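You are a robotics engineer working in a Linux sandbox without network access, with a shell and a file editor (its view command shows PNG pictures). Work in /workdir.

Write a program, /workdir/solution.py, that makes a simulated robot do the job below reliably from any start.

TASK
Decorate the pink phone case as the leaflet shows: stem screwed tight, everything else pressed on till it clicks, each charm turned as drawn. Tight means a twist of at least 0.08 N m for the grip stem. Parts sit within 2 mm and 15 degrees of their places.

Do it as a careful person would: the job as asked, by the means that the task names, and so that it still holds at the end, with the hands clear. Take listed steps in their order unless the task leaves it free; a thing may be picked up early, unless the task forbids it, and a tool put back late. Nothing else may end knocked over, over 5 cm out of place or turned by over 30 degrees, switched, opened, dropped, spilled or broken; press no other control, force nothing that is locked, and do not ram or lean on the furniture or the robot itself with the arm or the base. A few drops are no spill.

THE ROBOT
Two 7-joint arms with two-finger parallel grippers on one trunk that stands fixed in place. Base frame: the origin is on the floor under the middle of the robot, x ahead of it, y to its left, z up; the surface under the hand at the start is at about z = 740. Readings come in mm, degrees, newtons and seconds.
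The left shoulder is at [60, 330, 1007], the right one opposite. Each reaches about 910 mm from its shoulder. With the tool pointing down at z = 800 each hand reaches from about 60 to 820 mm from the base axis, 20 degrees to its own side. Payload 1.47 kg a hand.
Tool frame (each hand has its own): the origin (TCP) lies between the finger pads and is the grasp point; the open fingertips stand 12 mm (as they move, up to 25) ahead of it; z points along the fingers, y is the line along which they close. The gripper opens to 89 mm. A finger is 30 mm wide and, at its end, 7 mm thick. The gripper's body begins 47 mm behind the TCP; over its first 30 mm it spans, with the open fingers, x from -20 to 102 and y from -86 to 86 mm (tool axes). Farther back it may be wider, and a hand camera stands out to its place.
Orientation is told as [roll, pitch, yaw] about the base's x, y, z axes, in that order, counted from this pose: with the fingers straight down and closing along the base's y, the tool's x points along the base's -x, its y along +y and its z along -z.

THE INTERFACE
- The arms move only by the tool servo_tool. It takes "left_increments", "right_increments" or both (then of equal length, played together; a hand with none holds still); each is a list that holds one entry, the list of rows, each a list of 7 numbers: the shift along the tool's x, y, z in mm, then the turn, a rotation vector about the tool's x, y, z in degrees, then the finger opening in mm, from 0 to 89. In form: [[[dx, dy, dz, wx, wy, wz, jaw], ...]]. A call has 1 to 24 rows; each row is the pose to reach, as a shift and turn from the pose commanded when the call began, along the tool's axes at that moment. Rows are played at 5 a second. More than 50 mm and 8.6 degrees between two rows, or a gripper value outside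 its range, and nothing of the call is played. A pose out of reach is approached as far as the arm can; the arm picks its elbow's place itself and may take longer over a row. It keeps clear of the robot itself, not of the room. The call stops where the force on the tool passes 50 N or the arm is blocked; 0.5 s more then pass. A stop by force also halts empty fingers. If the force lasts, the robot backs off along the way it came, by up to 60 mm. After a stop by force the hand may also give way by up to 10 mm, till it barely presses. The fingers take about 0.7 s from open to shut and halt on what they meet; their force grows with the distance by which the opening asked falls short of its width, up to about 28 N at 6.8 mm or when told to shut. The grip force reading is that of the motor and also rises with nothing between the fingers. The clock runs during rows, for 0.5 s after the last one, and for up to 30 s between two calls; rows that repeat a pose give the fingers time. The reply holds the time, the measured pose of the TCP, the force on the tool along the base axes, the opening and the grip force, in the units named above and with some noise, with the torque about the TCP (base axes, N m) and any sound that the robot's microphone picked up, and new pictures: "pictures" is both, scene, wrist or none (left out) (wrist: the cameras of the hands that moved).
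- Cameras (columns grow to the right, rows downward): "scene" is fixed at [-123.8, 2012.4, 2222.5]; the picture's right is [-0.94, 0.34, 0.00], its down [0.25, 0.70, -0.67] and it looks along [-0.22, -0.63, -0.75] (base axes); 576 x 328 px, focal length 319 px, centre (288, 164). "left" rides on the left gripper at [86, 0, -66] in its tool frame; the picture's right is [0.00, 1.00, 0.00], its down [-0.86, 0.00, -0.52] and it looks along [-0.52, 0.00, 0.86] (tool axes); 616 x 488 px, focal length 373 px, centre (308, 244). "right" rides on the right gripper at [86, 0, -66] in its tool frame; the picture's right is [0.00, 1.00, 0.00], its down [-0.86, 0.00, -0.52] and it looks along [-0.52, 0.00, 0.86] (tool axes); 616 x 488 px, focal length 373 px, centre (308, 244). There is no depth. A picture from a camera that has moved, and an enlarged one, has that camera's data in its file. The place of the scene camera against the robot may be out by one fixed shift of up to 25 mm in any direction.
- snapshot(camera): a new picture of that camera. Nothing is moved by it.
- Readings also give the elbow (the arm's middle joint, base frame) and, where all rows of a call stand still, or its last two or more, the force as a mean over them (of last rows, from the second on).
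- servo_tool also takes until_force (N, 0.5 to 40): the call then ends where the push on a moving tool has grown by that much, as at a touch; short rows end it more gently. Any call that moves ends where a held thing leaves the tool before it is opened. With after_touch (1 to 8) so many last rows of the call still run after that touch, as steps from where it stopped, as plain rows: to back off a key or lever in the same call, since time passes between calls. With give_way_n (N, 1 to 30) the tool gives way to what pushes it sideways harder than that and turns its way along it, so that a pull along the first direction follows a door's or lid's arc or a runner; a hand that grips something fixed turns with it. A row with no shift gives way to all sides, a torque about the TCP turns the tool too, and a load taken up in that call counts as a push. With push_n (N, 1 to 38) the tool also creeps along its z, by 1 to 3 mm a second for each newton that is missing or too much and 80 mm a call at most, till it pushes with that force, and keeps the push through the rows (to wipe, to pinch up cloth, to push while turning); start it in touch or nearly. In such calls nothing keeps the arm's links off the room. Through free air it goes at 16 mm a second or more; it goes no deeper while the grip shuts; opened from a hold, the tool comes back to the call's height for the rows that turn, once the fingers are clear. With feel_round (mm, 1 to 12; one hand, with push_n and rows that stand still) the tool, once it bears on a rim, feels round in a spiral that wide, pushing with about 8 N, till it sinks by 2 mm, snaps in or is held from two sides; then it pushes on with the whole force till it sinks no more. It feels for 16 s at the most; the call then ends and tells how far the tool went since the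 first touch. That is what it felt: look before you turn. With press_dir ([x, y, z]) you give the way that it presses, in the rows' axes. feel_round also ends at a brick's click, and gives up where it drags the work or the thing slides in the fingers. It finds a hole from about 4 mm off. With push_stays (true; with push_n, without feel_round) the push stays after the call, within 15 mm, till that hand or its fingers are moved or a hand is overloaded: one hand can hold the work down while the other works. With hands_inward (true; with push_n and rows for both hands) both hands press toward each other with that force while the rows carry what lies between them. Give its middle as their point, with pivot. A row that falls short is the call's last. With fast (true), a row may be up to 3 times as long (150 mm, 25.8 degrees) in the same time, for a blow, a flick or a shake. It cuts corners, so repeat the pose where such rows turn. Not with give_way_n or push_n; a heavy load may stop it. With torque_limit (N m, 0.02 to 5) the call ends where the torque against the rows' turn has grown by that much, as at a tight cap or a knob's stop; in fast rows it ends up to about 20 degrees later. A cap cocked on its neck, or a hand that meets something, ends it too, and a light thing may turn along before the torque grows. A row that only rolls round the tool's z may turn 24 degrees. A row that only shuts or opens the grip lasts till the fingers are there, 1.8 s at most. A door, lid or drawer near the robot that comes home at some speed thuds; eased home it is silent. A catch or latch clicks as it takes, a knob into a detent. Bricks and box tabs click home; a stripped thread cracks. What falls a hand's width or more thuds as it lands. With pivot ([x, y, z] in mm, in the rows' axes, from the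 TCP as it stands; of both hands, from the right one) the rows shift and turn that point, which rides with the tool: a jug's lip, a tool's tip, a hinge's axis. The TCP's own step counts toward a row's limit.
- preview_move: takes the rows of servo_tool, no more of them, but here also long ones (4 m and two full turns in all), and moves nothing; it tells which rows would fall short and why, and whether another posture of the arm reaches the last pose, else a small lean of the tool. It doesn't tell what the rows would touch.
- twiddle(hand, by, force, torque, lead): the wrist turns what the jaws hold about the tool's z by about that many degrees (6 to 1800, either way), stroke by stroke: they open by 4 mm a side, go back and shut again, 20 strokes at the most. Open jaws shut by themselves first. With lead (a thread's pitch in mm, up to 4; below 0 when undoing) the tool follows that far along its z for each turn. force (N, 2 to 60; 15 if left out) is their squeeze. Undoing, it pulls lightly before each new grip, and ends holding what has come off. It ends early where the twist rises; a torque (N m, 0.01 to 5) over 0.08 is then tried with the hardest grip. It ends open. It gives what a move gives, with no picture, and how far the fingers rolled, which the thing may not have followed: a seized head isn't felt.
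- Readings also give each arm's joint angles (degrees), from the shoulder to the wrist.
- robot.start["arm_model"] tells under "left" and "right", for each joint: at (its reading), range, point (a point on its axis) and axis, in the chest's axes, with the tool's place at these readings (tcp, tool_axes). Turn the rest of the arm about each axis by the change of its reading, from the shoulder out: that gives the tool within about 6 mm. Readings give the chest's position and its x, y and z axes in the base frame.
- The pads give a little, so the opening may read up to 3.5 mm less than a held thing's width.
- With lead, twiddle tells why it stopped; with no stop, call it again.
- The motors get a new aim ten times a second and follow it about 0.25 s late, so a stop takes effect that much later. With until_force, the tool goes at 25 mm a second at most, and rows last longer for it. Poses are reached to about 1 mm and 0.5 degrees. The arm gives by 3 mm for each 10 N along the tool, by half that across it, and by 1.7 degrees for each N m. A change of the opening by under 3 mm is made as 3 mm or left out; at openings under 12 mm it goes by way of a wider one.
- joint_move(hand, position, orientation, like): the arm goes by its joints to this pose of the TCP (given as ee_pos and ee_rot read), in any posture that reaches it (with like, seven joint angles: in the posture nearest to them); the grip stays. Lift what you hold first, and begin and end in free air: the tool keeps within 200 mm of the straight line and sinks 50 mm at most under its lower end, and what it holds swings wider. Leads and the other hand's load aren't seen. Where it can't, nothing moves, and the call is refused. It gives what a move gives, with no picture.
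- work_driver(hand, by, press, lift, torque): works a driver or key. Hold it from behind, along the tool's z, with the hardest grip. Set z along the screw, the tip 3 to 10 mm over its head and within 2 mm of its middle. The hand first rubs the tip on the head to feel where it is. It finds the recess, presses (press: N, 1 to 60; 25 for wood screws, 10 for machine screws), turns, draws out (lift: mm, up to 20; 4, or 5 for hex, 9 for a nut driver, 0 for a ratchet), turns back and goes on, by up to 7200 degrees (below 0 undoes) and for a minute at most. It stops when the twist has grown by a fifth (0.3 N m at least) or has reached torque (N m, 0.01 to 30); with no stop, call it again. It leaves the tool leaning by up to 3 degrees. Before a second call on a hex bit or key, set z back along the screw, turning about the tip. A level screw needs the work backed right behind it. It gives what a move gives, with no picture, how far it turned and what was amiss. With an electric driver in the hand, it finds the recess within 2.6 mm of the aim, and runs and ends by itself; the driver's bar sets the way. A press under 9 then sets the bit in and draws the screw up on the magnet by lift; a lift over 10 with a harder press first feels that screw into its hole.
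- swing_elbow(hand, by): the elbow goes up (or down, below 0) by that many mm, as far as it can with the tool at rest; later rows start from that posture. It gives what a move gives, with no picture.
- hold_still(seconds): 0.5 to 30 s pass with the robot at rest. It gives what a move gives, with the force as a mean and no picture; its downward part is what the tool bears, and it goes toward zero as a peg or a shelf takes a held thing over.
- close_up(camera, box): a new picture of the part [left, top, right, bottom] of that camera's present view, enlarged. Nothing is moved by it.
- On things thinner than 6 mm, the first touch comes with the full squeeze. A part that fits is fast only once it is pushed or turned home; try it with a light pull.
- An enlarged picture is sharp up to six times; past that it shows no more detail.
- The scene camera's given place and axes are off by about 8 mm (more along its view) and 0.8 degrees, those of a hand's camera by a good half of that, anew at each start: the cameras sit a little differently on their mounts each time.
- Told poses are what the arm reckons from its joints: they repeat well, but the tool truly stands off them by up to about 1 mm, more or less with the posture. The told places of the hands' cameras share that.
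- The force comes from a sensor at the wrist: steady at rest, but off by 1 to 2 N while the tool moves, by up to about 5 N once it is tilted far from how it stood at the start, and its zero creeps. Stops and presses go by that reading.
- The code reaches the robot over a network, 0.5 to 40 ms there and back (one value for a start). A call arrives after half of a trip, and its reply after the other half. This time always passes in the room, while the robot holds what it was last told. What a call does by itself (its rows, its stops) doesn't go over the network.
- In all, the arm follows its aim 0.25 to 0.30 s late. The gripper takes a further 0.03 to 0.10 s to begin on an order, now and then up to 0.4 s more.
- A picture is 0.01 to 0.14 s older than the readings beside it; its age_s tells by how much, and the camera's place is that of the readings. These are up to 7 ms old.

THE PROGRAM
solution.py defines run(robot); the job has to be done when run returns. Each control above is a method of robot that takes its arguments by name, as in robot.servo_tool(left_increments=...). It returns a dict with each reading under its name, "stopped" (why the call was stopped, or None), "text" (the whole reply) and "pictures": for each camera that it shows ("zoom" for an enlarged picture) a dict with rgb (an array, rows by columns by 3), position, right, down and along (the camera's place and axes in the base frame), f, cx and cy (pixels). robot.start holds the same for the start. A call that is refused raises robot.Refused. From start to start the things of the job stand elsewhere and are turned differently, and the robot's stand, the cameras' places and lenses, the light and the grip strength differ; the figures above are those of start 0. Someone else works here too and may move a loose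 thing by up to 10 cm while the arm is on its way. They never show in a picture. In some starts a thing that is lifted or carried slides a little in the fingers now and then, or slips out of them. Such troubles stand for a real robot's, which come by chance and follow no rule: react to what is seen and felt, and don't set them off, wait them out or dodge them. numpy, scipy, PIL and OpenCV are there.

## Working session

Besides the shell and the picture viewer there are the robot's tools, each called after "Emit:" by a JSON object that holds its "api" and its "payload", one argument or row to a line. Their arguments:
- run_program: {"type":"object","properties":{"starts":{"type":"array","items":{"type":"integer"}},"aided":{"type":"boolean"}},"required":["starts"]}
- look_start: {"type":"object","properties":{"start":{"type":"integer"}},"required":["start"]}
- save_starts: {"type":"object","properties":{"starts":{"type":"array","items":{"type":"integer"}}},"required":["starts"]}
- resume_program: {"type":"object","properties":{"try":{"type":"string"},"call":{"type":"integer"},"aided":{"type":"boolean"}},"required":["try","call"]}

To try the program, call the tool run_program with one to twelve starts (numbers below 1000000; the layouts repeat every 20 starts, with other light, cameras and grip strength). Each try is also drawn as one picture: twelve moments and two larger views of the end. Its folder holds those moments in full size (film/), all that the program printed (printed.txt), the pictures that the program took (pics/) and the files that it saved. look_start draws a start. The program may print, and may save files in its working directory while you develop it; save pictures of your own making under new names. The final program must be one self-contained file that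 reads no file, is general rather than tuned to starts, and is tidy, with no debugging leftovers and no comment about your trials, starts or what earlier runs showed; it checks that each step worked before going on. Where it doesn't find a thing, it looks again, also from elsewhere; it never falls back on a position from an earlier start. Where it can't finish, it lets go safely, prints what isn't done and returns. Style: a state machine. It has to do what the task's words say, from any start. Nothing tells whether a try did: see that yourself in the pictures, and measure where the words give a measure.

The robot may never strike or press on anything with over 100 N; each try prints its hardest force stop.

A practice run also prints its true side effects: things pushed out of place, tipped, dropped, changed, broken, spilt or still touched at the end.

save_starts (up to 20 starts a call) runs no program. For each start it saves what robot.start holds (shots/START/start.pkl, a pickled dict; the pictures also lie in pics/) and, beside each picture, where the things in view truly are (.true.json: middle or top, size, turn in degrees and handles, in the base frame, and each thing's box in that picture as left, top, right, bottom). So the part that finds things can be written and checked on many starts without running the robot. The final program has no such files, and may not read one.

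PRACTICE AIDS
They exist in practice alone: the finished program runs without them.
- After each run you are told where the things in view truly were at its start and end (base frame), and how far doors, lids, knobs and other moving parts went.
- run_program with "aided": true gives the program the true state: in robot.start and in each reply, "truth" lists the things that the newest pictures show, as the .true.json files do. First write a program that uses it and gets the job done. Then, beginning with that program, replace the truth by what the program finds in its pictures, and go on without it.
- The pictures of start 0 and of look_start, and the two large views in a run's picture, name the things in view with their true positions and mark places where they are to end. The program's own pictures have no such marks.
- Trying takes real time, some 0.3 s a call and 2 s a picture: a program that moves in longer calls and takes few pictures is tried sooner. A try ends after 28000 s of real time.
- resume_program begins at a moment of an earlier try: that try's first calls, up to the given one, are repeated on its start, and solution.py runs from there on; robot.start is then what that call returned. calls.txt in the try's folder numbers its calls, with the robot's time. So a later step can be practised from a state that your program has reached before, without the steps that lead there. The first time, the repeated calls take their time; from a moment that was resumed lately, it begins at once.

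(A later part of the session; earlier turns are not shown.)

```bash
cd /workdir && cat src/30_case.py src/40_parts.py src/50_fit.py
```

```text
# ---------------------------------------------------------------- the case

TABLE_HEIGHT = 740.0
CASE_ABOVE_TABLE = 29.0
CASE_SIZE = np.array([81.0, 169.0])
CASE_PINK = np.array([200.0, 124.0, 148.0])
WINDOW = np.array([-19.4, 46.4, 0.0])
HOLES = {"star": (21, 65), "round": (21, 33), "stem": (0, -5), "triangle": (-25, -34),
         "square": (25, -34), "heart": (0, -52), "diamond": (-25, -70), "hexagon": (25, -70)}


def pink_pixels(view):
    red, green, blue = np.moveaxis(cv2.GaussianBlur(view.rgb, (0, 0), 0.8) + 1.0, -1, 0)
    return (red > 1.22 * green) & (red < 2.0 * green) & (blue > 0.93 * green) & (red > 1.08 * blue) & (red > 45)


def outlines(mask):
    contours = cv2.findContours(mask.astype(np.uint8), cv2.RETR_EXTERNAL, cv2.CHAIN_APPROX_NONE)[0]
    return sorted((contour[:, 0] for contour in contours), key=cv2.contourArea, reverse=True)


def spot_case(view):
    """The rough pose of the case's face, if the whole of it is in view."""
    level = TABLE_HEIGHT + CASE_ABOVE_TABLE
    pink = pink_pixels(view)
    for outline in outlines(pink)[:4]:
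        box = cv2.boxPoints(cv2.minAreaRect(view.on_level(outline, level)[:, :2].astype(np.float32)))
        short, long = sorted((box[1] - box[0], box[2] - box[1]), key=np.linalg.norm)
        if np.abs([np.linalg.norm(short), np.linalg.norm(long)] - CASE_SIZE - 4).max() > 14:
            continue
        for yaw in (heading(long) - 90, heading(long) + 90):
            case = Pose(spin(yaw), [*box.mean(0), level])
            probes = view.project(case([WINDOW, -WINDOW * [1, 0.4, 1]])).round().astype(int)
            if view.shows(probes).all() and list(pink[probes[:, 1], probes[:, 0]]) == [False, True]:
                return case
    return None


def spot_hole(view, point, slack, diameter=6.0):
    """The pixel at the middle of the dark hole near this point of the case, or None."""
    scale = view.scale(point)
    reach = int((slack + diameter) * scale)
    corner = np.maximum(view.project(point).round().astype(int) - reach, 0)
    patch = view.rgb[corner[1]:corner[1] + 2 * reach, corner[0]:corner[0] + 2 * reach, 0].astype(np.float32)
    if min(patch.shape) < 8 or not view.shows(view.project(point)):
        return None
    width = int(1.6 * diameter * scale) | 1
    face = cv2.morphologyEx(cv2.GaussianBlur(patch, (0, 0), 0.3 * scale), cv2.MORPH_CLOSE, np.ones((width, width)))
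    shade = patch / (face + 1)
    best = None
    for outline in outlines(cv2.GaussianBlur(shade, (0, 0), 0.15 * scale) < 0.66):
        if len(outline) < 10 or outline.min() == 0 or (outline.max(0) >= np.array(patch.shape[::-1]) - 1).any():
            continue
        inside = cv2.fillConvexPoly(np.zeros(patch.shape, np.uint8), cv2.convexHull(outline), 1)
        rim = view.on_level(outline + corner, point[2])[:, :2]
        radii = np.linalg.norm(rim - rim.mean(0), axis=1) + 0.5 / scale
        if abs(2 * radii.mean() / diameter - 1) > 0.22 or radii.std() > 0.12 * radii.mean():
            continue
        dark = np.percentile(shade[inside > 0], 75)
        weight = np.clip((0.92 - shade) / max(0.92 - dark, 0.2), 0, 1) * cv2.dilate(inside, np.ones((5, 5)))
        rows, columns = np.indices(patch.shape)
        pixel = corner + np.array([(columns * weight).sum(), (rows * weight).sum()]) / weight.sum()
        miss = np.linalg.norm(view.on_level(pixel, point[2]) - point)
        if miss < slack and (best is None or miss < best[0]):
            best = miss, pixel


def spot_holes(view, case, slack, names=HOLES):
    """Pairs of a hole's place on the case and its pixel."""
    found = [(np.array([*HOLES[name], 0.0]), 8.6 if name == "stem" else 6.0) for name in names]
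    found = [(place, spot_hole(view, case(place), slack, diameter)) for place, diameter in found]
    return [(place, pixel) for place, pixel in found if pixel is not None]


def calibrate(sightings, case):
    """Fits the camera's mount and the case's pose to (view, holes) pairs; also gives the error in pixels."""
    def unpack(x):
        return CAMERA_MOUNT @ Pose(turn(x[:3]), x[3:6]), Pose(spin(x[6]) @ case.R, case.p + x[7:10])

    def errors(x):
        mount, fitted = unpack(x)
        rows = []
        for (view, holes), shift in zip(sightings, x[10:].reshape(-1, 3)):
            places, pixels = map(np.array, zip(*holes))
            rows.append(view.project(fitted(places) + shift, view.tool @ mount) - pixels)
        return np.concatenate(rows).ravel()

    def residuals(x):
        priors = [x[:3] / 0.7, x[3:6] / 6.0, [(case.p[2] + x[9] - TABLE_HEIGHT - CASE_ABOVE_TABLE) / 1.0], x[10:] / 0.2]
        return np.concatenate([errors(x) / 0.25, *priors])

    x = least_squares(residuals, np.zeros(10 + 3 * len(sightings)), loss="soft_l1", f_scale=2.0).x
    return *unpack(x), float(np.median(np.abs(errors(x))))


def white_balance(view, case):
    """The gains that bring the case's face to its nominal colour."""
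    grid = np.mgrid[-30:31:4, -70:71:4, 0:1].reshape(3, -1).T
    pixels = view.project(case(grid)).round().astype(int)
    columns, rows = pixels[view.shows(pixels)].T
    return CASE_PINK / np.median(view.rgb[rows, columns][pink_pixels(view)[rows, columns]], axis=0)


# ---------------------------------------------------------------- the parts

def arc(radius, start, end, corners, centre=(0.0, 0.0)):
    angles = np.radians(np.linspace(start, end, corners))
    return centre + np.reshape(radius, (-1, 1)) * np.c_[np.cos(angles), np.sin(angles)]


def polygon(radius, corners=36, start=90.0, centre=(0.0, 0.0)):
    return arc(radius, start, start + 360 - 360 / corners, corners, centre)


def rounded_box(width, length, radius):
    centres = np.array([(1, 1), (-1, 1), (-1, -1), (1, -1)]) * [width / 2 - radius, length / 2 - radius]
    return np.vstack([arc(radius, 90 * k, 90 * k + 90, 6, centre) for k, centre in enumerate(centres)])


def heart_outline():
    lobe = arc(4.7, -39, 150, 12, (4.3, 3.8))
    return np.vstack([[(0, -8.3)], lobe, [(0, 5.7)], lobe[::-1] * [-1, 1]])


class Shape:
    """A body of upright prisms (outline, bottom, top), less its hollows."""

    CELL = 0.25

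    def __init__(self, prisms, hollows=()):
        self.pieces = [np.array([(*point, z) for point in outline for z in levels]) for outline, *levels in prisms]
        self.corners = np.vstack(self.pieces)
        self.low, high = self.corners.min(0) - 1, self.corners.max(0) + 1
        self.middle, self.radius = (self.low + high) / 2, np.linalg.norm(high - self.low - 2) / 2
        self.cells = np.zeros(np.ceil((high - self.low) / self.CELL).astype(int), bool)
        edges = []
        for solid, bodies in ((True, prisms), (False, hollows)):
            for outline, bottom, top in bodies:
                corners = np.round(((outline - self.low[:2]) / self.CELL - 0.5) * 16).astype(np.int32)
                section = cv2.fillPoly(np.zeros(self.cells.shape[:2], np.uint8), [corners[:, ::-1].copy()], 1, shift=4)
                first, last = (round((z - self.low[2]) / self.CELL) for z in (bottom, top))
                self.cells[section > 0, first:last] = solid
                edges += self.trace(outline if solid else outline[::-1], bottom, top)
        self.points, self.tangents, self.first, self.second, self.lengths = map(np.array, zip(*edges))
        self.sharp = (self.first * self.second).sum(1) < 0.85
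        self.bulk = self.low + (np.argwhere(self.cells[1::3, 1::3, 1::3]) * 3 + 1.5) * self.CELL

    @staticmethod
    def trace(outline, bottom, top):
        """Points along a prism's edges, each with its direction, its two faces' normals and its length."""
        def dots(a, b):
            count = max(1, round(np.linalg.norm(b - a) / 1.2))
            return [(a + (k + 0.5) / count * (b - a), unit(b - a), np.linalg.norm(b - a) / count) for k in range(count)]

        ring = np.c_[outline, np.zeros(len(outline))]
        normals = unit(np.cross(np.roll(ring, -1, 0) - ring, UP))
        edges = []
        for a, b, normal, before in zip(ring, np.roll(ring, -1, 0), normals, np.roll(normals, 1, 0)):
            for start, end, other in ((a + top * UP, b + top * UP, UP), (a + bottom * UP, b + bottom * UP, -UP),
                                      (a + bottom * UP, a + top * UP, before)):
                edges += [(point, tangent, normal, other, length) for point, tangent, length in dots(start, end)]
        return edges

    def contains(self, points):
        index = np.clip(((points - self.low) / self.CELL).astype(int), 0, np.array(self.cells.shape) - 1)
        return self.cells[index[..., 0], index[..., 1], index[..., 2]]

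    def visible(self, eye):
        """The edge points seen from the eye: places, directions across them, lengths, and which are outer edges."""
        rays = unit(eye - self.points)
        first, second = (self.first * rays).sum(1) > 0, (self.second * rays).sum(1) > 0
        keep = np.flatnonzero((first != second) | (first & self.sharp))
        rays, rim, bulge = rays[keep], (first != second)[keep], unit(self.first + self.second)[keep]
        across = unit(np.cross(self.tangents[keep], rays))
        across *= np.where((across * bulge).sum(1, keepdims=True) < 0, -1, 1)
        start = self.points[keep] + 0.45 * np.where(rim[:, None], across, bulge)
        march = rays[:, None] * np.arange(0, 22, 0.8)[:, None]
        seen = ~self.contains(start[:, None] + march).any(1)
        outer = rim & ~self.contains(start[:, None] - march).any(1)
        return self.points[keep][seen], across[seen], self.lengths[keep][seen], outer[seen]


class Part:
    """A thing to fit. Its origin is under the middle of its head; y points to the top of the leaflet's drawing."""

    def __init__(self, name, shape, seat, symmetry, grips, colour):
        self.name, self.shape, self.symmetry, self.grips, self.colour = name, shape, symmetry, grips, colour
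        self.seat = np.array(seat, float)
        self.peg = -shape.corners[:, 2].min()
        self.height = shape.corners[:, 2].max()
        self.waist = shape.pieces[0][:, 2].mean()
        self.span = np.linalg.norm(shape.corners[:, :2], axis=1).max()
        self.footprint = shape.cells.any(2).sum() * shape.CELL ** 2

    def twins(self, pose, step=10):
        """The poses in which the part looks the same as in this one."""
        return [Pose(pose.R @ spin(angle), pose.p) for angle in np.arange(0, 360, 360 / self.symmetry if self.symmetry else step)]


def charm(name, outline, symmetry, grips, colour):
    shape = Shape([(outline, 0.1, 7.9), (polygon(2.5, 16), -2.8, 0.1), (polygon(1.8, 12), -4, -2.8)])
    return Part(name, shape, (*HOLES[name], 0), symmetry, grips, colour)


def leaflet_parts():
    """The parts in the leaflet's order. Symmetry 0 is round; grips are the headings along which the fingers
    may close; a colour is its hue, how far that may stray, and its least saturation."""
    stem = Shape([(polygon(12.75), 0, 8), (polygon(7.0, 28), 8, 18), (polygon(4.0, 16), -3, 0), (polygon(3.2, 16), -4, -3)])
    rails = [(rounded_box(2.4, 44, 0.5) + (x, 0), -4, 0) for x in (-11.5, 11.5)]
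    guard = Shape([(rounded_box(31, 61, 6), 0, 5), *rails], [(polygon(7.6, 28, centre=(0, y)), 0, 5) for y in (-17.9, 0, 17.9)])
    disc = Shape([(polygon(17.0, 48), 0, 8), (polygon(15.5, 48), 8, 9.5)], [(polygon(7.25, 28), 0, 4.5)])
    return [Part("stem", stem, (*HOLES["stem"], 0), 0, (0,), None),
            Part("guard", guard, WINDOW, 2, (0,), (43, 19, 0.45)),
            charm("round", polygon(8.45), 0, (0,), (21, 11, 0.68)),
            charm("star", polygon(np.tile([10.4, 5.2], 5), 10), 5, (90,), (45, 11, 0.72)),
            charm("heart", heart_outline(), 1, (90, 0), (0, 12, 0.54)),
            charm("square", polygon(10.5, 4, 45), 4, (0,), (128, 35, 0.22)),
            charm("triangle", polygon(10.9, 3), 3, (90,), (272, 24, 0.42)),
            charm("hexagon", polygon(9.2, 6, 0), 6, (90,), (185, 22, 0.32)),
            charm("diamond", polygon([10.5, 7.5, 10.5, 7.5], 4), 2, (35.5, -35.5), (224, 17, 0.45)),
            Part("disc", disc, (*HOLES["stem"], 13.5), 0, (0,), (268, 26, 0.24))]


# ---------------------------------------------------------------- finding a part's pose in pictures

def ramp(x, width):
    return np.clip(x / width, -1, 1)


def evidence(part, colours):
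    """For each pixel: 1 where it has the part's colour, 0.5 if washed out by glare, 0 in doubt, -1 where it has not."""
    hue, saturation, value = np.moveaxis(cv2.cvtColor(colours + 0.008, cv2.COLOR_RGB2HSV), -1, 0)
    if part.colour is None:
        pale = ramp(0.24 - saturation, 0.05)
        bright = max(np.percentile(np.where(pale > 0, value, 0), 99), 0.4)
        return np.minimum(pale, ramp(value / bright - 0.4, 0.08)).astype(np.float32)
    middle, spread, least = part.colour
    stray = np.abs(wrap(hue - middle))
    golden = (hue - 27) / 10 + (saturation - 0.43) / 0.2
    rich = ramp(saturation - least, 0.05)
    if part.name == "guard":
        rich = np.minimum(rich, ramp(golden - 1.1, 0.3))
    wood = (np.abs(hue - 25) < 11) & (saturation > 0.3) & (golden < 0.9)
    pink = (np.abs(hue - 340) < 10) & (np.abs(saturation - 0.39) < 0.11)
    grey = (saturation < 0.16) & (value < 0.55)
    foreign = (stray > spread + (50 if middle > 100 else 12)) & ((saturation > 0.25) | (value < 0.55))
    doubt = ~(wood | pink | grey | foreign)
    washed = doubt & (stray < 0.7 * spread) & (saturation > 0.55 * least)
    return np.maximum(np.minimum(ramp(spread - stray, 3.0), rich), doubt + 0.5 * washed - 1.0).astype(np.float32)


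class Sight:
    """A view, prepared for one part that is expected near a point."""

    def __init__(self, view, part, near):
        self.view, self.scale = view, view.scale(near)
        self.step = max(0.1, 0.8 / self.scale)
        self.colours = view.colours(max(0.7, 0.1 * self.scale))
        self.grain = np.median(np.linalg.norm(np.diff(self.colours[::4], axis=1), axis=2)) * 2 * self.step * self.scale
        self.evidence = evidence(part, view.colours(max(0.7, 0.16 * self.scale)))
        radius = part.shape.radius * self.scale
        self.blobs = [self.pick_blob(self.evidence > least, view.project(near), radius) for least in (0.7, 0.2, -0.3)]
        self.blob = self.blobs[0] if len(self.blobs[0]) > 60 * self.scale ** 2 else self.blobs[1]
        slope = np.hypot(*(np.linalg.norm(cv2.Sobel(self.colours, -1, *way), axis=2) for way in ((1, 0), (0, 1))))
        self.lines = self.contrast(slope * self.step * self.scale / 4, self.colours) > 1.6

    def contrast(self, change, colours):
        """A change of colour over two steps, as a multiple of what shading and grain would give."""
        return change / np.hypot(0.02 * np.linalg.norm(colours, axis=2), 2.2 * self.grain + 0.002)

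    def pick_blob(self, mask, expected, radius):
        """The pixels of the patch in the mask that is largest and nearest."""
        mask = cv2.morphologyEx(mask.astype(np.uint8), cv2.MORPH_OPEN, np.ones((int(0.35 * self.scale) * 2 + 1,) * 2))
        joined = cv2.morphologyEx(mask, cv2.MORPH_CLOSE, np.ones((int(0.6 * self.scale) * 2 + 1,) * 2))
        count, labels, stats, centres = cv2.connectedComponentsWithStats(joined)
        if count < 2:
            return np.zeros((0, 2), int)
        worth = np.sqrt(stats[1:, cv2.CC_STAT_AREA]) / (1 + (np.linalg.norm(centres[1:] - expected, axis=1) / radius) ** 2)
        return np.argwhere((labels == 1 + worth.argmax()) & (mask > 0))[:, ::-1]

    def tangent_planes(self, blob):
        """Outward normals of planes through the camera that touch the blob."""
        ways = polygon(1.0, 20)
        hull = cv2.convexHull(blob.astype(np.int32))[:, 0]
        tips = hull[(hull @ ways.T).argmax(0)]
        normals = unit(np.cross(self.view.rays(tips + ways[:, ::-1] * [-1, 1]), self.view.rays(tips)))
        return normals[self.view.shows(tips, 3)]

    def match(self, shape, pose, reach):
        """For each visible edge point: its place, the way across, how far off the picture's edge is, and its weight."""
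        points, across, lengths, outer = shape.visible(pose.inverse(self.view.camera.p))
        points, across = pose(points), across @ pose.R.T
        keep = self.view.shows(self.view.project(points), 3)
        points, across, lengths, outer = points[keep], across[keep], lengths[keep], outer[keep]
        if not keep.any():
            return points, across, lengths, lengths, lengths, outer
        step = self.step
        offsets = step * np.arange(-int(reach / step) - 4, int(reach / step) + 5)
        grid = points[:, None] + offsets[:, None] * across[:, None]
        along = 0.25 * unit(np.cross(across, points - self.view.camera.p))[:, None]
        colours = (self.view.sample(self.colours, grid + along) + self.view.sample(self.colours, grid - along)) / 2
        belief = self.view.sample(self.evidence, grid)
        change = np.linalg.norm(colours[:, 4:-2] - colours[:, 2:-4], axis=2)
        before, peak, after = change[:, :-2], change[:, 1:-1], change[:, 2:]
        contrast = self.contrast(peak, colours[:, 4:-4])
        support = contrast ** 2 / (contrast ** 2 + 1) * ((peak >= before) & (peak >= after))
        border = 0.5 + 0.25 * (belief[:, :-8] - belief[:, 8:])
        support *= np.where(outer[:, None], np.minimum(1, 0.1 + 1.2 * border), 0.75 + 0.25 * np.minimum(belief[:, :-8], belief[:, 8:]))
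        best = (support + 0.2 * np.tanh(contrast / 8) * (support > 0) - 0.25 * (offsets[4:-4] / reach) ** 2).argmax(1)
        before, peak, after, support = (a[np.arange(len(best)), best] for a in (before, peak, after, support))
        finer = np.clip(0.5 * (after - before) / np.maximum(2 * peak - before - after, 1e-6), -0.5, 0.5)
        return points, across, offsets[4:-4][best] + step * finer, support, lengths, outer

    def mismatch(self, shape, pose):
        """Areas in mm2: of the blob that the shape leaves out plus the background that it covers, and of the shape."""
        cell = 1.0 * self.scale
        size = (self.view.size / cell).astype(int)
        inside, blob = np.zeros((2, size[1], size[0]), bool)
        for image, pixels in ((inside, self.view.project(pose(shape.bulk))), (blob, self.blob)):
            columns, rows = ((pixels[self.view.shows(pixels)] + 0.5) * size / self.view.size).astype(int).T
            image[rows, columns] = True
        belief = cv2.resize(self.evidence, tuple(size), interpolation=cv2.INTER_AREA)
        return (blob & ~inside & (belief > 0.5)).sum() + (inside & (belief < -0.9)).sum() * 0.5, inside.sum()

    def unexplained(self, shape, pose):
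        """The area in mm2 of lines in the picture that lie on the shape, away from all its edges."""
        canvas = np.zeros(self.lines.shape, np.uint8)
        cv2.fillConvexPoly(canvas, cv2.convexHull(self.view.project(pose(shape.corners)).astype(np.int32)), 1)
        for pixel in self.view.project(pose(shape.visible(pose.inverse(self.view.camera.p))[0])).astype(int):
            cv2.circle(canvas, pixel.tolist(), int(1.1 * self.scale), 0, -1)
        return (self.lines & (canvas > 0) & (self.evidence > -0.3)).sum() / self.scale ** 2


class Fit:
    """A pose of a part, drawn onto the edges of the sights and scored.
    A prior is a pose, the axes in which it is held, and its spreads: three turns and three shifts."""

    def __init__(self, part, sights, pose, prior=None, reaches=(2.0, 1.5, 1.0, 0.7, 0.5, 0.4, 0.4)):
        self.pose, self.slack = pose, np.zeros((len(sights), 3))
        for reach in reaches:
            self.refine(part.shape, sights, reach, prior)
        self.score = found = length = wrong = area = 0.0
        for sight, slack in zip(sights, self.slack):
            _, _, offsets, support, lengths, outer = sight.match(part.shape, self.pose.shifted(slack), 0.4)
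            support = support / (1 + (offsets / 0.4) ** 4)
            amiss, covered = sight.mismatch(part.shape, self.pose.shifted(slack))
            self.score += lengths @ (support - 0.35) - 0.5 * amiss - 10 * slack @ slack
            self.score -= 2 * sight.unexplained(part.shape, self.pose.shifted(slack))
            found, length, wrong, area = found + lengths @ (support * outer), length + lengths @ outer, wrong + amiss, area + covered
        self.outline, self.amiss = found / max(length, 1), wrong / max(area, 1)
        self.good = self.outline > 0.62 and self.amiss < 0.2

    def refine(self, shape, sights, reach, prior):
        size = 6 + self.slack.size
        normal = np.diag([30.0] * 3 + [0.3] * 3 + [1 / 0.3 ** 2 if len(sights) > 1 else 1e6] * self.slack.size)
        right = -normal @ np.r_[np.zeros(6), self.slack.ravel()]
        for k, sight in enumerate(sights):
            points, across, offsets, support, lengths, outer = sight.match(shape, self.pose.shifted(self.slack[k]), reach)
            weights = support * lengths * np.where(outer, 1, 0.5) / (1 + (2 * offsets / reach) ** 2) / 0.3 ** 2
            rows = np.zeros((len(points), size))
            rows[:, :3], rows[:, 3:6], rows[:, 6 + 3 * k:9 + 3 * k] = np.cross(points - self.pose.p, across), across, across
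            normal += rows.T * weights @ rows
            right += rows.T @ (weights * offsets)
        if prior:
            expected, axes, spreads = prior
            for at, miss, spread in ((slice(0, 3), np.radians(turn_of(expected.R @ self.pose.R.T)), np.radians(spreads[:3])),
                                     (slice(3, 6), expected.p - self.pose.p, np.array(spreads[3:]))):
                stiffness = axes / spread ** 2 @ axes.T
                normal[at, at] += stiffness
                right[at] += stiffness @ miss
        step = np.linalg.solve(normal, right)
        self.pose = Pose(turn(np.degrees(step[:3])) @ self.pose.R, self.pose.p + step[3:6])
        self.slack += step[6:].reshape(-1, 3)


def postures(part):
    """Turns of a part that cover all the ways in which it can lie, and the tilt of each."""
    axes = [(tilt, swing(UP, spin(way) @ turn([tilt, 0, 0]) @ UP)) for tilt in (0, 12, 25, 40, 57, 74, 90, 107, 125, 143, 162, 180)
            for way in np.arange(0, 360, 360 / max(1, round(30 * math.sin(math.radians(tilt)))))]
    spins = np.array([spin(angle) for angle in np.arange(0, 360 / part.symmetry, 6)] if part.symmetry else [np.eye(3)])
    return np.vstack([R @ spins for _, R in axes]), np.repeat([tilt for tilt, _ in axes], len(spins))


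def guesses(part, sights, blobs):
    """Poses whose hulls suit the blobs: the best few for each class of tilt."""
    planes = [sight.tangent_planes(blob) for sight, blob in zip(sights, blobs)]
    normals = np.vstack(planes)
    if min(map(len, planes)) < 8:
        return []
    levels = np.concatenate([plane @ sight.view.camera.p for plane, sight in zip(planes, sights)])
    turns, tilts = postures(part)
    room = levels - np.array([(normal @ turns @ part.shape.corners.T).max(1) for normal in normals]).T
    weights = np.ones_like(room)
    for _ in range(3):
        normal = np.einsum("ak,ki,kj->aij", weights, normals, normals, optimize=True) + 1e-9 * np.eye(3)
        places = np.linalg.solve(normal, (weights * room @ normals)[..., None])[..., 0]
        misses = room - places @ normals.T
        weights = 1 / (1 + (misses / 0.7) ** 2)
    costs = np.log1p((misses / 0.7) ** 2).mean(1)
    poses = []
    for low, high in ((0, 0), (1, 60), (61, 110), (111, 179), (180, 180)):
        left = np.where((tilts >= low) & (tilts <= high), costs, np.inf)
        for _ in range(2):
            k = left.argmin()
            if left[k] < costs.min() + 0.45:
                poses.append(Pose(turns[k], places[k]))
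            left[np.einsum("aij,ij->a", turns, turns[k]) > 1 + 2 * math.cos(math.radians(28))] = np.inf
    return poses


def locate(part, sights):
    """The best fit of a part to two or more sights, or None."""
    sights = [sight for sight in sights if len(sight.blob) > 30 * sight.scale ** 2]
    if len(sights) < 2:
        return None
    fits = []
    for blobs in zip(*(sight.blobs for sight in sights)):
        if min(map(len, blobs)) > 100:
            fits += [Fit(part, sights, pose) for pose in guesses(part, sights, blobs)]
    return max(fits, key=lambda fit: fit.score + 4 * (fit.pose.tilt < 45), default=None)
```

```bash
cd /workdir && cat src/60_bench.py src/70_plan.py
```

```text
# ---------------------------------------------------------------- what stands on the table

JIG_SIZE, JIG_HEIGHT = np.array([120.0, 204.0]), 16.0
TRAY_SIZE, TRAY_HEIGHT = np.array([90.0, 140.0]), 12.0
LEAFLET_DEPTH, LEAFLET_HEIGHT = 185.0, 265.0


class Block:
    """A convex obstacle round some points: twelve walls, the first two along the axes given, and a top."""

    def __init__(self, points, axes=np.eye(3), slope=None):
        self.normals = np.vstack([np.c_[polygon(1.0, 12, heading(axes[:, 0])), np.zeros(12)], UP, UP if slope is None else slope])
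        self.levels = (np.asarray(points) @ self.normals.T).max(0)

    @classmethod
    def box(cls, pose, size):
        return cls(pose(np.array([(1, 1, 0), (-1, 1, 0), (-1, -1, 0), (1, -1, 0)]) * [*size, 0] / 2), pose.R)

    @classmethod
    def post(cls, top, radius):
        return cls(top + np.c_[polygon(radius, 12), np.zeros(12)])

    def distance(self, points):
        return (points @ self.normals.T - self.levels).max(-1)


def finger_free(view):
    """Where in a whole picture the wide-open fingers are sure not to be."""
    rows, columns = np.indices(view.rgb.shape[:2])
    return (rows < view.centre[1] + 0.13 * view.f) | (np.abs(columns - view.centre[0]) < 0.28 * view.f)


def paper_outlines(view, table):
    """The outlines of large white sheets."""
    _, saturation, value = np.moveaxis(cv2.cvtColor(view.colours(0.8), cv2.COLOR_RGB2HSV), -1, 0)
    white = cv2.morphologyEx(((saturation < 0.22) & (value > 0.45)).astype(np.uint8), cv2.MORPH_CLOSE, np.ones((5, 5)))
    return [outline for outline in outlines(white)[:6]
            if cv2.contourArea(view.on_level(cv2.convexHull(outline)[:, 0], table)[:, :2].astype(np.float32)) > 4000]


def leaflet_block(view, outline, table):
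    """The leaning leaflet behind the straight foot of this outline, or None."""
    points = view.on_level(outline[view.shows(outline, 3)], table)
    points = points[np.linalg.norm(points - view.camera.p, axis=1) < 900]
    best = (0, None, None)
    for yaw in np.arange(-45, 45, 0.5):
        depths = points @ spin(yaw)[:, 0]
        if len(depths) > 40:
            foot = np.percentile(depths, 4)
            best = max(best, ((np.abs(depths - foot) < 2.5).sum(), yaw, foot), key=lambda line: line[0])
    count, yaw, foot = best
    if count < 40:
        return None
    axes = spin(yaw)
    span = (points @ axes)[np.abs(points @ axes[:, 0] - foot) < 4, 1]
    corners = [(foot - 6 + depth, side, table + height) for side in (span.min() - 5, span.max() + 5)
               for depth, height in ((0, 0), (LEAFLET_DEPTH, LEAFLET_HEIGHT), (LEAFLET_DEPTH + 30, 0))]
    return Block(corners @ axes.T, axes, axes @ unit([-LEAFLET_HEIGHT, 0, LEAFLET_DEPTH]))


def patches(view, part, table):
    """Patches of the part's colour that lie off the papers: (place, ray to it, area in mm2, mean evidence)."""
    belief = evidence(part, view.colours(0.7))
    mask = (belief > 0.2).astype(np.uint8)
    for outline in paper_outlines(view, table):
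        cv2.fillConvexPoly(mask, cv2.convexHull(outline), 0)
    count, labels, stats, centres = cv2.connectedComponentsWithStats(cv2.morphologyEx(mask, cv2.MORPH_OPEN, np.ones((2, 2))))
    found = []
    for k in np.flatnonzero(stats[1:, cv2.CC_STAT_AREA] > 20) + 1:
        place = view.on_level(centres[k] - 0.5, table + 12)
        area = stats[k, cv2.CC_STAT_AREA] / view.scale(place) ** 2 / np.linalg.norm(view.rays(centres[k]))
        if np.linalg.norm(place - view.camera.p) < 750 and place[0] > 120:
            found.append((place, unit(place - view.camera.p), area, belief[labels == k].mean()))
    return found


class Bench:
    """What is known of the table: the case, the fixed obstacles, and where the parts are or may be."""

    def __init__(self, case, parts):
        self.case, self.parts = case, parts
        self.leaflets, self.trays, self.spares = [], [], []
        self.spots = {part: [] for part in parts}
        self.poses, self.seated = {}, []

    @property
    def table(self):
        return self.case.p[2] - CASE_ABOVE_TABLE

    def see_leaflets(self, views):
        blocks = [leaflet_block(view, outline, self.table) for view in views for outline in paper_outlines(view, self.table)]
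        self.leaflets = [block for block in blocks if block]

    def see_trays(self, views):
        level = self.table + TRAY_HEIGHT
        grid = np.moveaxis(np.mgrid[150:950:2.0, -650:650:2.0, level:level + 1][..., 0], 0, -1)
        dark, seen = np.zeros((2, *grid.shape[:2]))
        for view in views:
            _, saturation, value = np.moveaxis(cv2.cvtColor(view.colours(0.8), cv2.COLOR_RGB2HSV), -1, 0)
            shown = view.shows(view.project(grid)) * view.sample(finger_free(view).astype(np.float32), grid)
            dark += shown * view.sample(((value < 0.5) & (saturation < 0.28)).astype(np.float32), grid)
            seen += shown
        self.trays = []
        for outline in outlines(dark > 0.55 * seen + 0.01)[:12]:
            centre, size, yaw = cv2.minAreaRect(grid[outline[:, 1], outline[:, 0], :2].astype(np.float32))
            if np.abs(sorted(size) / TRAY_SIZE - 1).max() < 0.25:
                self.trays.append(Block.box(Pose(spin(yaw), [*centre, level]), size))

    def likely_spots(self, views, part):
        """The places in these views where the part may lie, the likeliest first."""
        groups = []
        for view in views:
            for patch in patches(view, part, self.table):
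                group = next((group for group in groups if np.linalg.norm(group[0][0] - patch[0]) < 16), None)
                if group is None:
                    groups.append([patch])
                else:
                    group.append(patch)
        rated = []
        for group in groups:
            places, rays, areas, beliefs = map(np.array, zip(*group))
            pulls = np.eye(3) - 0.97 * rays[:, None] * rays[..., None]
            place = np.linalg.solve(pulls.sum(0), np.einsum("aij,aj->i", pulls, places))
            odd = np.abs(np.log(areas / (1.25 * part.footprint))).min()
            if odd < 1.3:
                rated.append((odd - beliefs.max() - 0.1 * min(len(group), 3) + np.linalg.norm(place - self.case.p) / 600, place))
        return [place for _, place in sorted(rated, key=lambda pair: pair[0])]

    def see_all(self, views):
        self.see_leaflets(views)
        self.see_trays(views)
        self.spots = {part: self.likely_spots(views, part) for part in self.parts}
        white = self.spots[self.parts[0]]
        self.spares = [place for place in white[1:] if any(tray.distance(place - 30 * UP) < 8 for tray in self.trays)]

    def seat(self, part):
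        return Pose(self.case.R, self.case(part.seat))

    def blocks(self, without=None):
        """All obstacles but one part."""
        blocks = [Block.box(Pose(np.eye(3), [0, 0, self.table]), (9000, 9000)), Block.box(self.case, CASE_SIZE),
                  Block.box(self.case.raised(JIG_HEIGHT - CASE_ABOVE_TABLE), JIG_SIZE), *self.trays, *self.leaflets]
        blocks += [Block.post(place + 9 * UP, 11) for place in self.spares]
        for part in self.parts:
            pose = self.seat(part) if part in self.seated else self.poses.get(part)
            if part is not without and pose:
                blocks += [Block(pose(corners), pose.R) for corners in part.shape.pieces]
            elif part is not without and self.spots[part]:
                blocks.append(Block.post(self.spots[part][0] + (part.height + 2) * UP, part.span + 1))
        return blocks


# ---------------------------------------------------------------- choosing grips and ways

PICK_MARGIN = 4.0
RELEASE_MARGIN = 2.5
HAND_BODY = np.array([(x, y, z) for xs, ys, z in (((-28, 40, 110), (-94, 0, 94), -39), ((122,), (-30, 30), -45),
                                                  ((-68,), (-50, 50), -90), ((-60, 60), (-60, 60), -200))
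                      for x in xs for y in ys], float)


def hand_points(narrow, wide):
    """Points round the hand, in tool axes, while its opening goes from narrow to wide."""
    tip, half = fingertip(narrow), wide / 2
    profile = [(narrow / 2, tip), (half + 2, tip), (half + 7, tip), (half + 14, tip - 11), (half + 32, tip - 38)]
    return np.vstack([[(x, side * y, z) for x in np.linspace(-15, 15, 7) for y, z in profile for side in (-1, 1)], HAND_BODY])


class Room:
    """Tells how far points stay from a set of blocks; height counts double, as it is known better."""

    def __init__(self, blocks):
        double = np.array([1.0] * 12 + [2.0, 2.0])
        self.normals = np.vstack([block.normals * double[:, None] for block in blocks]).T
        self.levels = np.concatenate([block.levels * double for block in blocks])

    def __call__(self, points):
        return (points @ self.normals - self.levels).reshape(len(points), -1, 14).max(2).min()


class Grip:
    """A way to hold a part: the tool's pose in the part's frame, and the width between the pads."""

    def __init__(self, part, closing, pitch, shift, depth):
        axes = spin(closing)
        across, along = (part.shape.pieces[0] @ axes)[:, :2].T
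        touching = [along[across < across.min() + 0.4].mean(), along[across > across.max() - 0.4].mean()]
        middle = axes @ [(across.min() + across.max()) / 2, np.mean(touching), part.waist]
        self.width = np.ptp(across)
        R = tool_axes(closing - 90, pitch)
        self.tool = Pose(R, middle - R @ [shift, 0, fingertip(self.width) - depth])
        self.picking = self.tool(hand_points(self.width, self.width + 2 * PICK_MARGIN))
        self.placing = self.tool(hand_points(self.width, self.width + 2 * RELEASE_MARGIN))


def grip_choices(part, pitches):
    """The ways to hold a part as (cost, arguments of Grip), the surest first."""
    closings = [(2.5 * (part.name == "heart") * k, closing + flip) for k, closing in enumerate(part.grips)
                for flip in ((0, 180) if part.symmetry % 2 else (0,))]
    return sorted((cost + 0.12 * abs(pitch) + 0.012 * shift ** 2 + 0.9 * (1.5 - depth), (closing, pitch, shift, depth))
                  for cost, closing in closings for pitch in pitches for shift in (0, -3, 3, -7, 7, -10, 10)
                  for depth in (1.5, 0.8, 0.0, -1.0))


class Plan:
    """A hand, its grip, and the part's poses where it is taken and where it is put."""

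    def __init__(self, hand, grip, source, target):
        self.hand, self.grip, self.source, self.target = hand, grip, source, target


def site_costs(hand, room, grip, points, poses):
    """The poses of a part at which the hand can hold it, each as (cost, winding of the last joint, pose)."""
    sites = []
    for pose in poses:
        tool = pose @ grip.tool
        if hand.reaches(tool) and hand.reaches(tool.raised(45)):
            clearance = room(pose(points))
            if clearance > 1.0:
                stretch, winding = hand.stretch(tool)
                strain = 0.004 * max(0, stretch - 450) + 0.02 * max(0, abs(winding - 180) - 125)
                sites.append((0.4 * max(0, 5 - clearance) ** 2 + strain, winding, pose))
    return sites


def plan_move(hands, room, part, source, targets, pitches, limit):
    """The best plan that takes the part from the source to one of the targets, or None."""
    best = None
    sources = part.twins(source, 5)
    for cost, arguments in grip_choices(part, pitches):
        if cost > limit:
            break
        grip = Grip(part, *arguments)
        for hand in hands:
            picks = site_costs(hand, room, grip, grip.picking, sources)
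            puts = site_costs(hand, room, grip, grip.placing, targets) if picks else []
            for pick_cost, wound, pick in picks:
                for put_cost, unwound, put in puts:
                    total = cost + pick_cost + put_cost + 0.003 * abs(wound - unwound)
                    if total < limit:
                        limit, best = total, Plan(hand, grip, pick, put)
    return best


def route(hand, room, goal, load):
    """The lowest way up, across and down to the goal that keeps the hand and its load clear, or None."""
    here = hand.pose
    points = np.vstack([hand_points(min(hand.gap, 40), max(hand.gap, hand.jaw)), *load])
    for lift in (0, 10, 20, 35, 60, 100, 160, 240):
        level = max(here.p[2], goal.p[2]) + lift
        corners = [here, here.raised(level - here.p[2]), goal.raised(level - goal.p[2]), goal]
        across = hand.path(corners[1], corners[2], 8)
        if min(room(pose(points)) for pose in across) > 16:
            legs = [hand.path(a, b, step) for a, b, step in zip(corners, corners[1:], (20, 36, 20))
                    if np.linalg.norm(a.p - b.p) > 1 or b is corners[2]]
            return [pose for leg in legs for pose in leg + leg[-1:]]
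    return None
```

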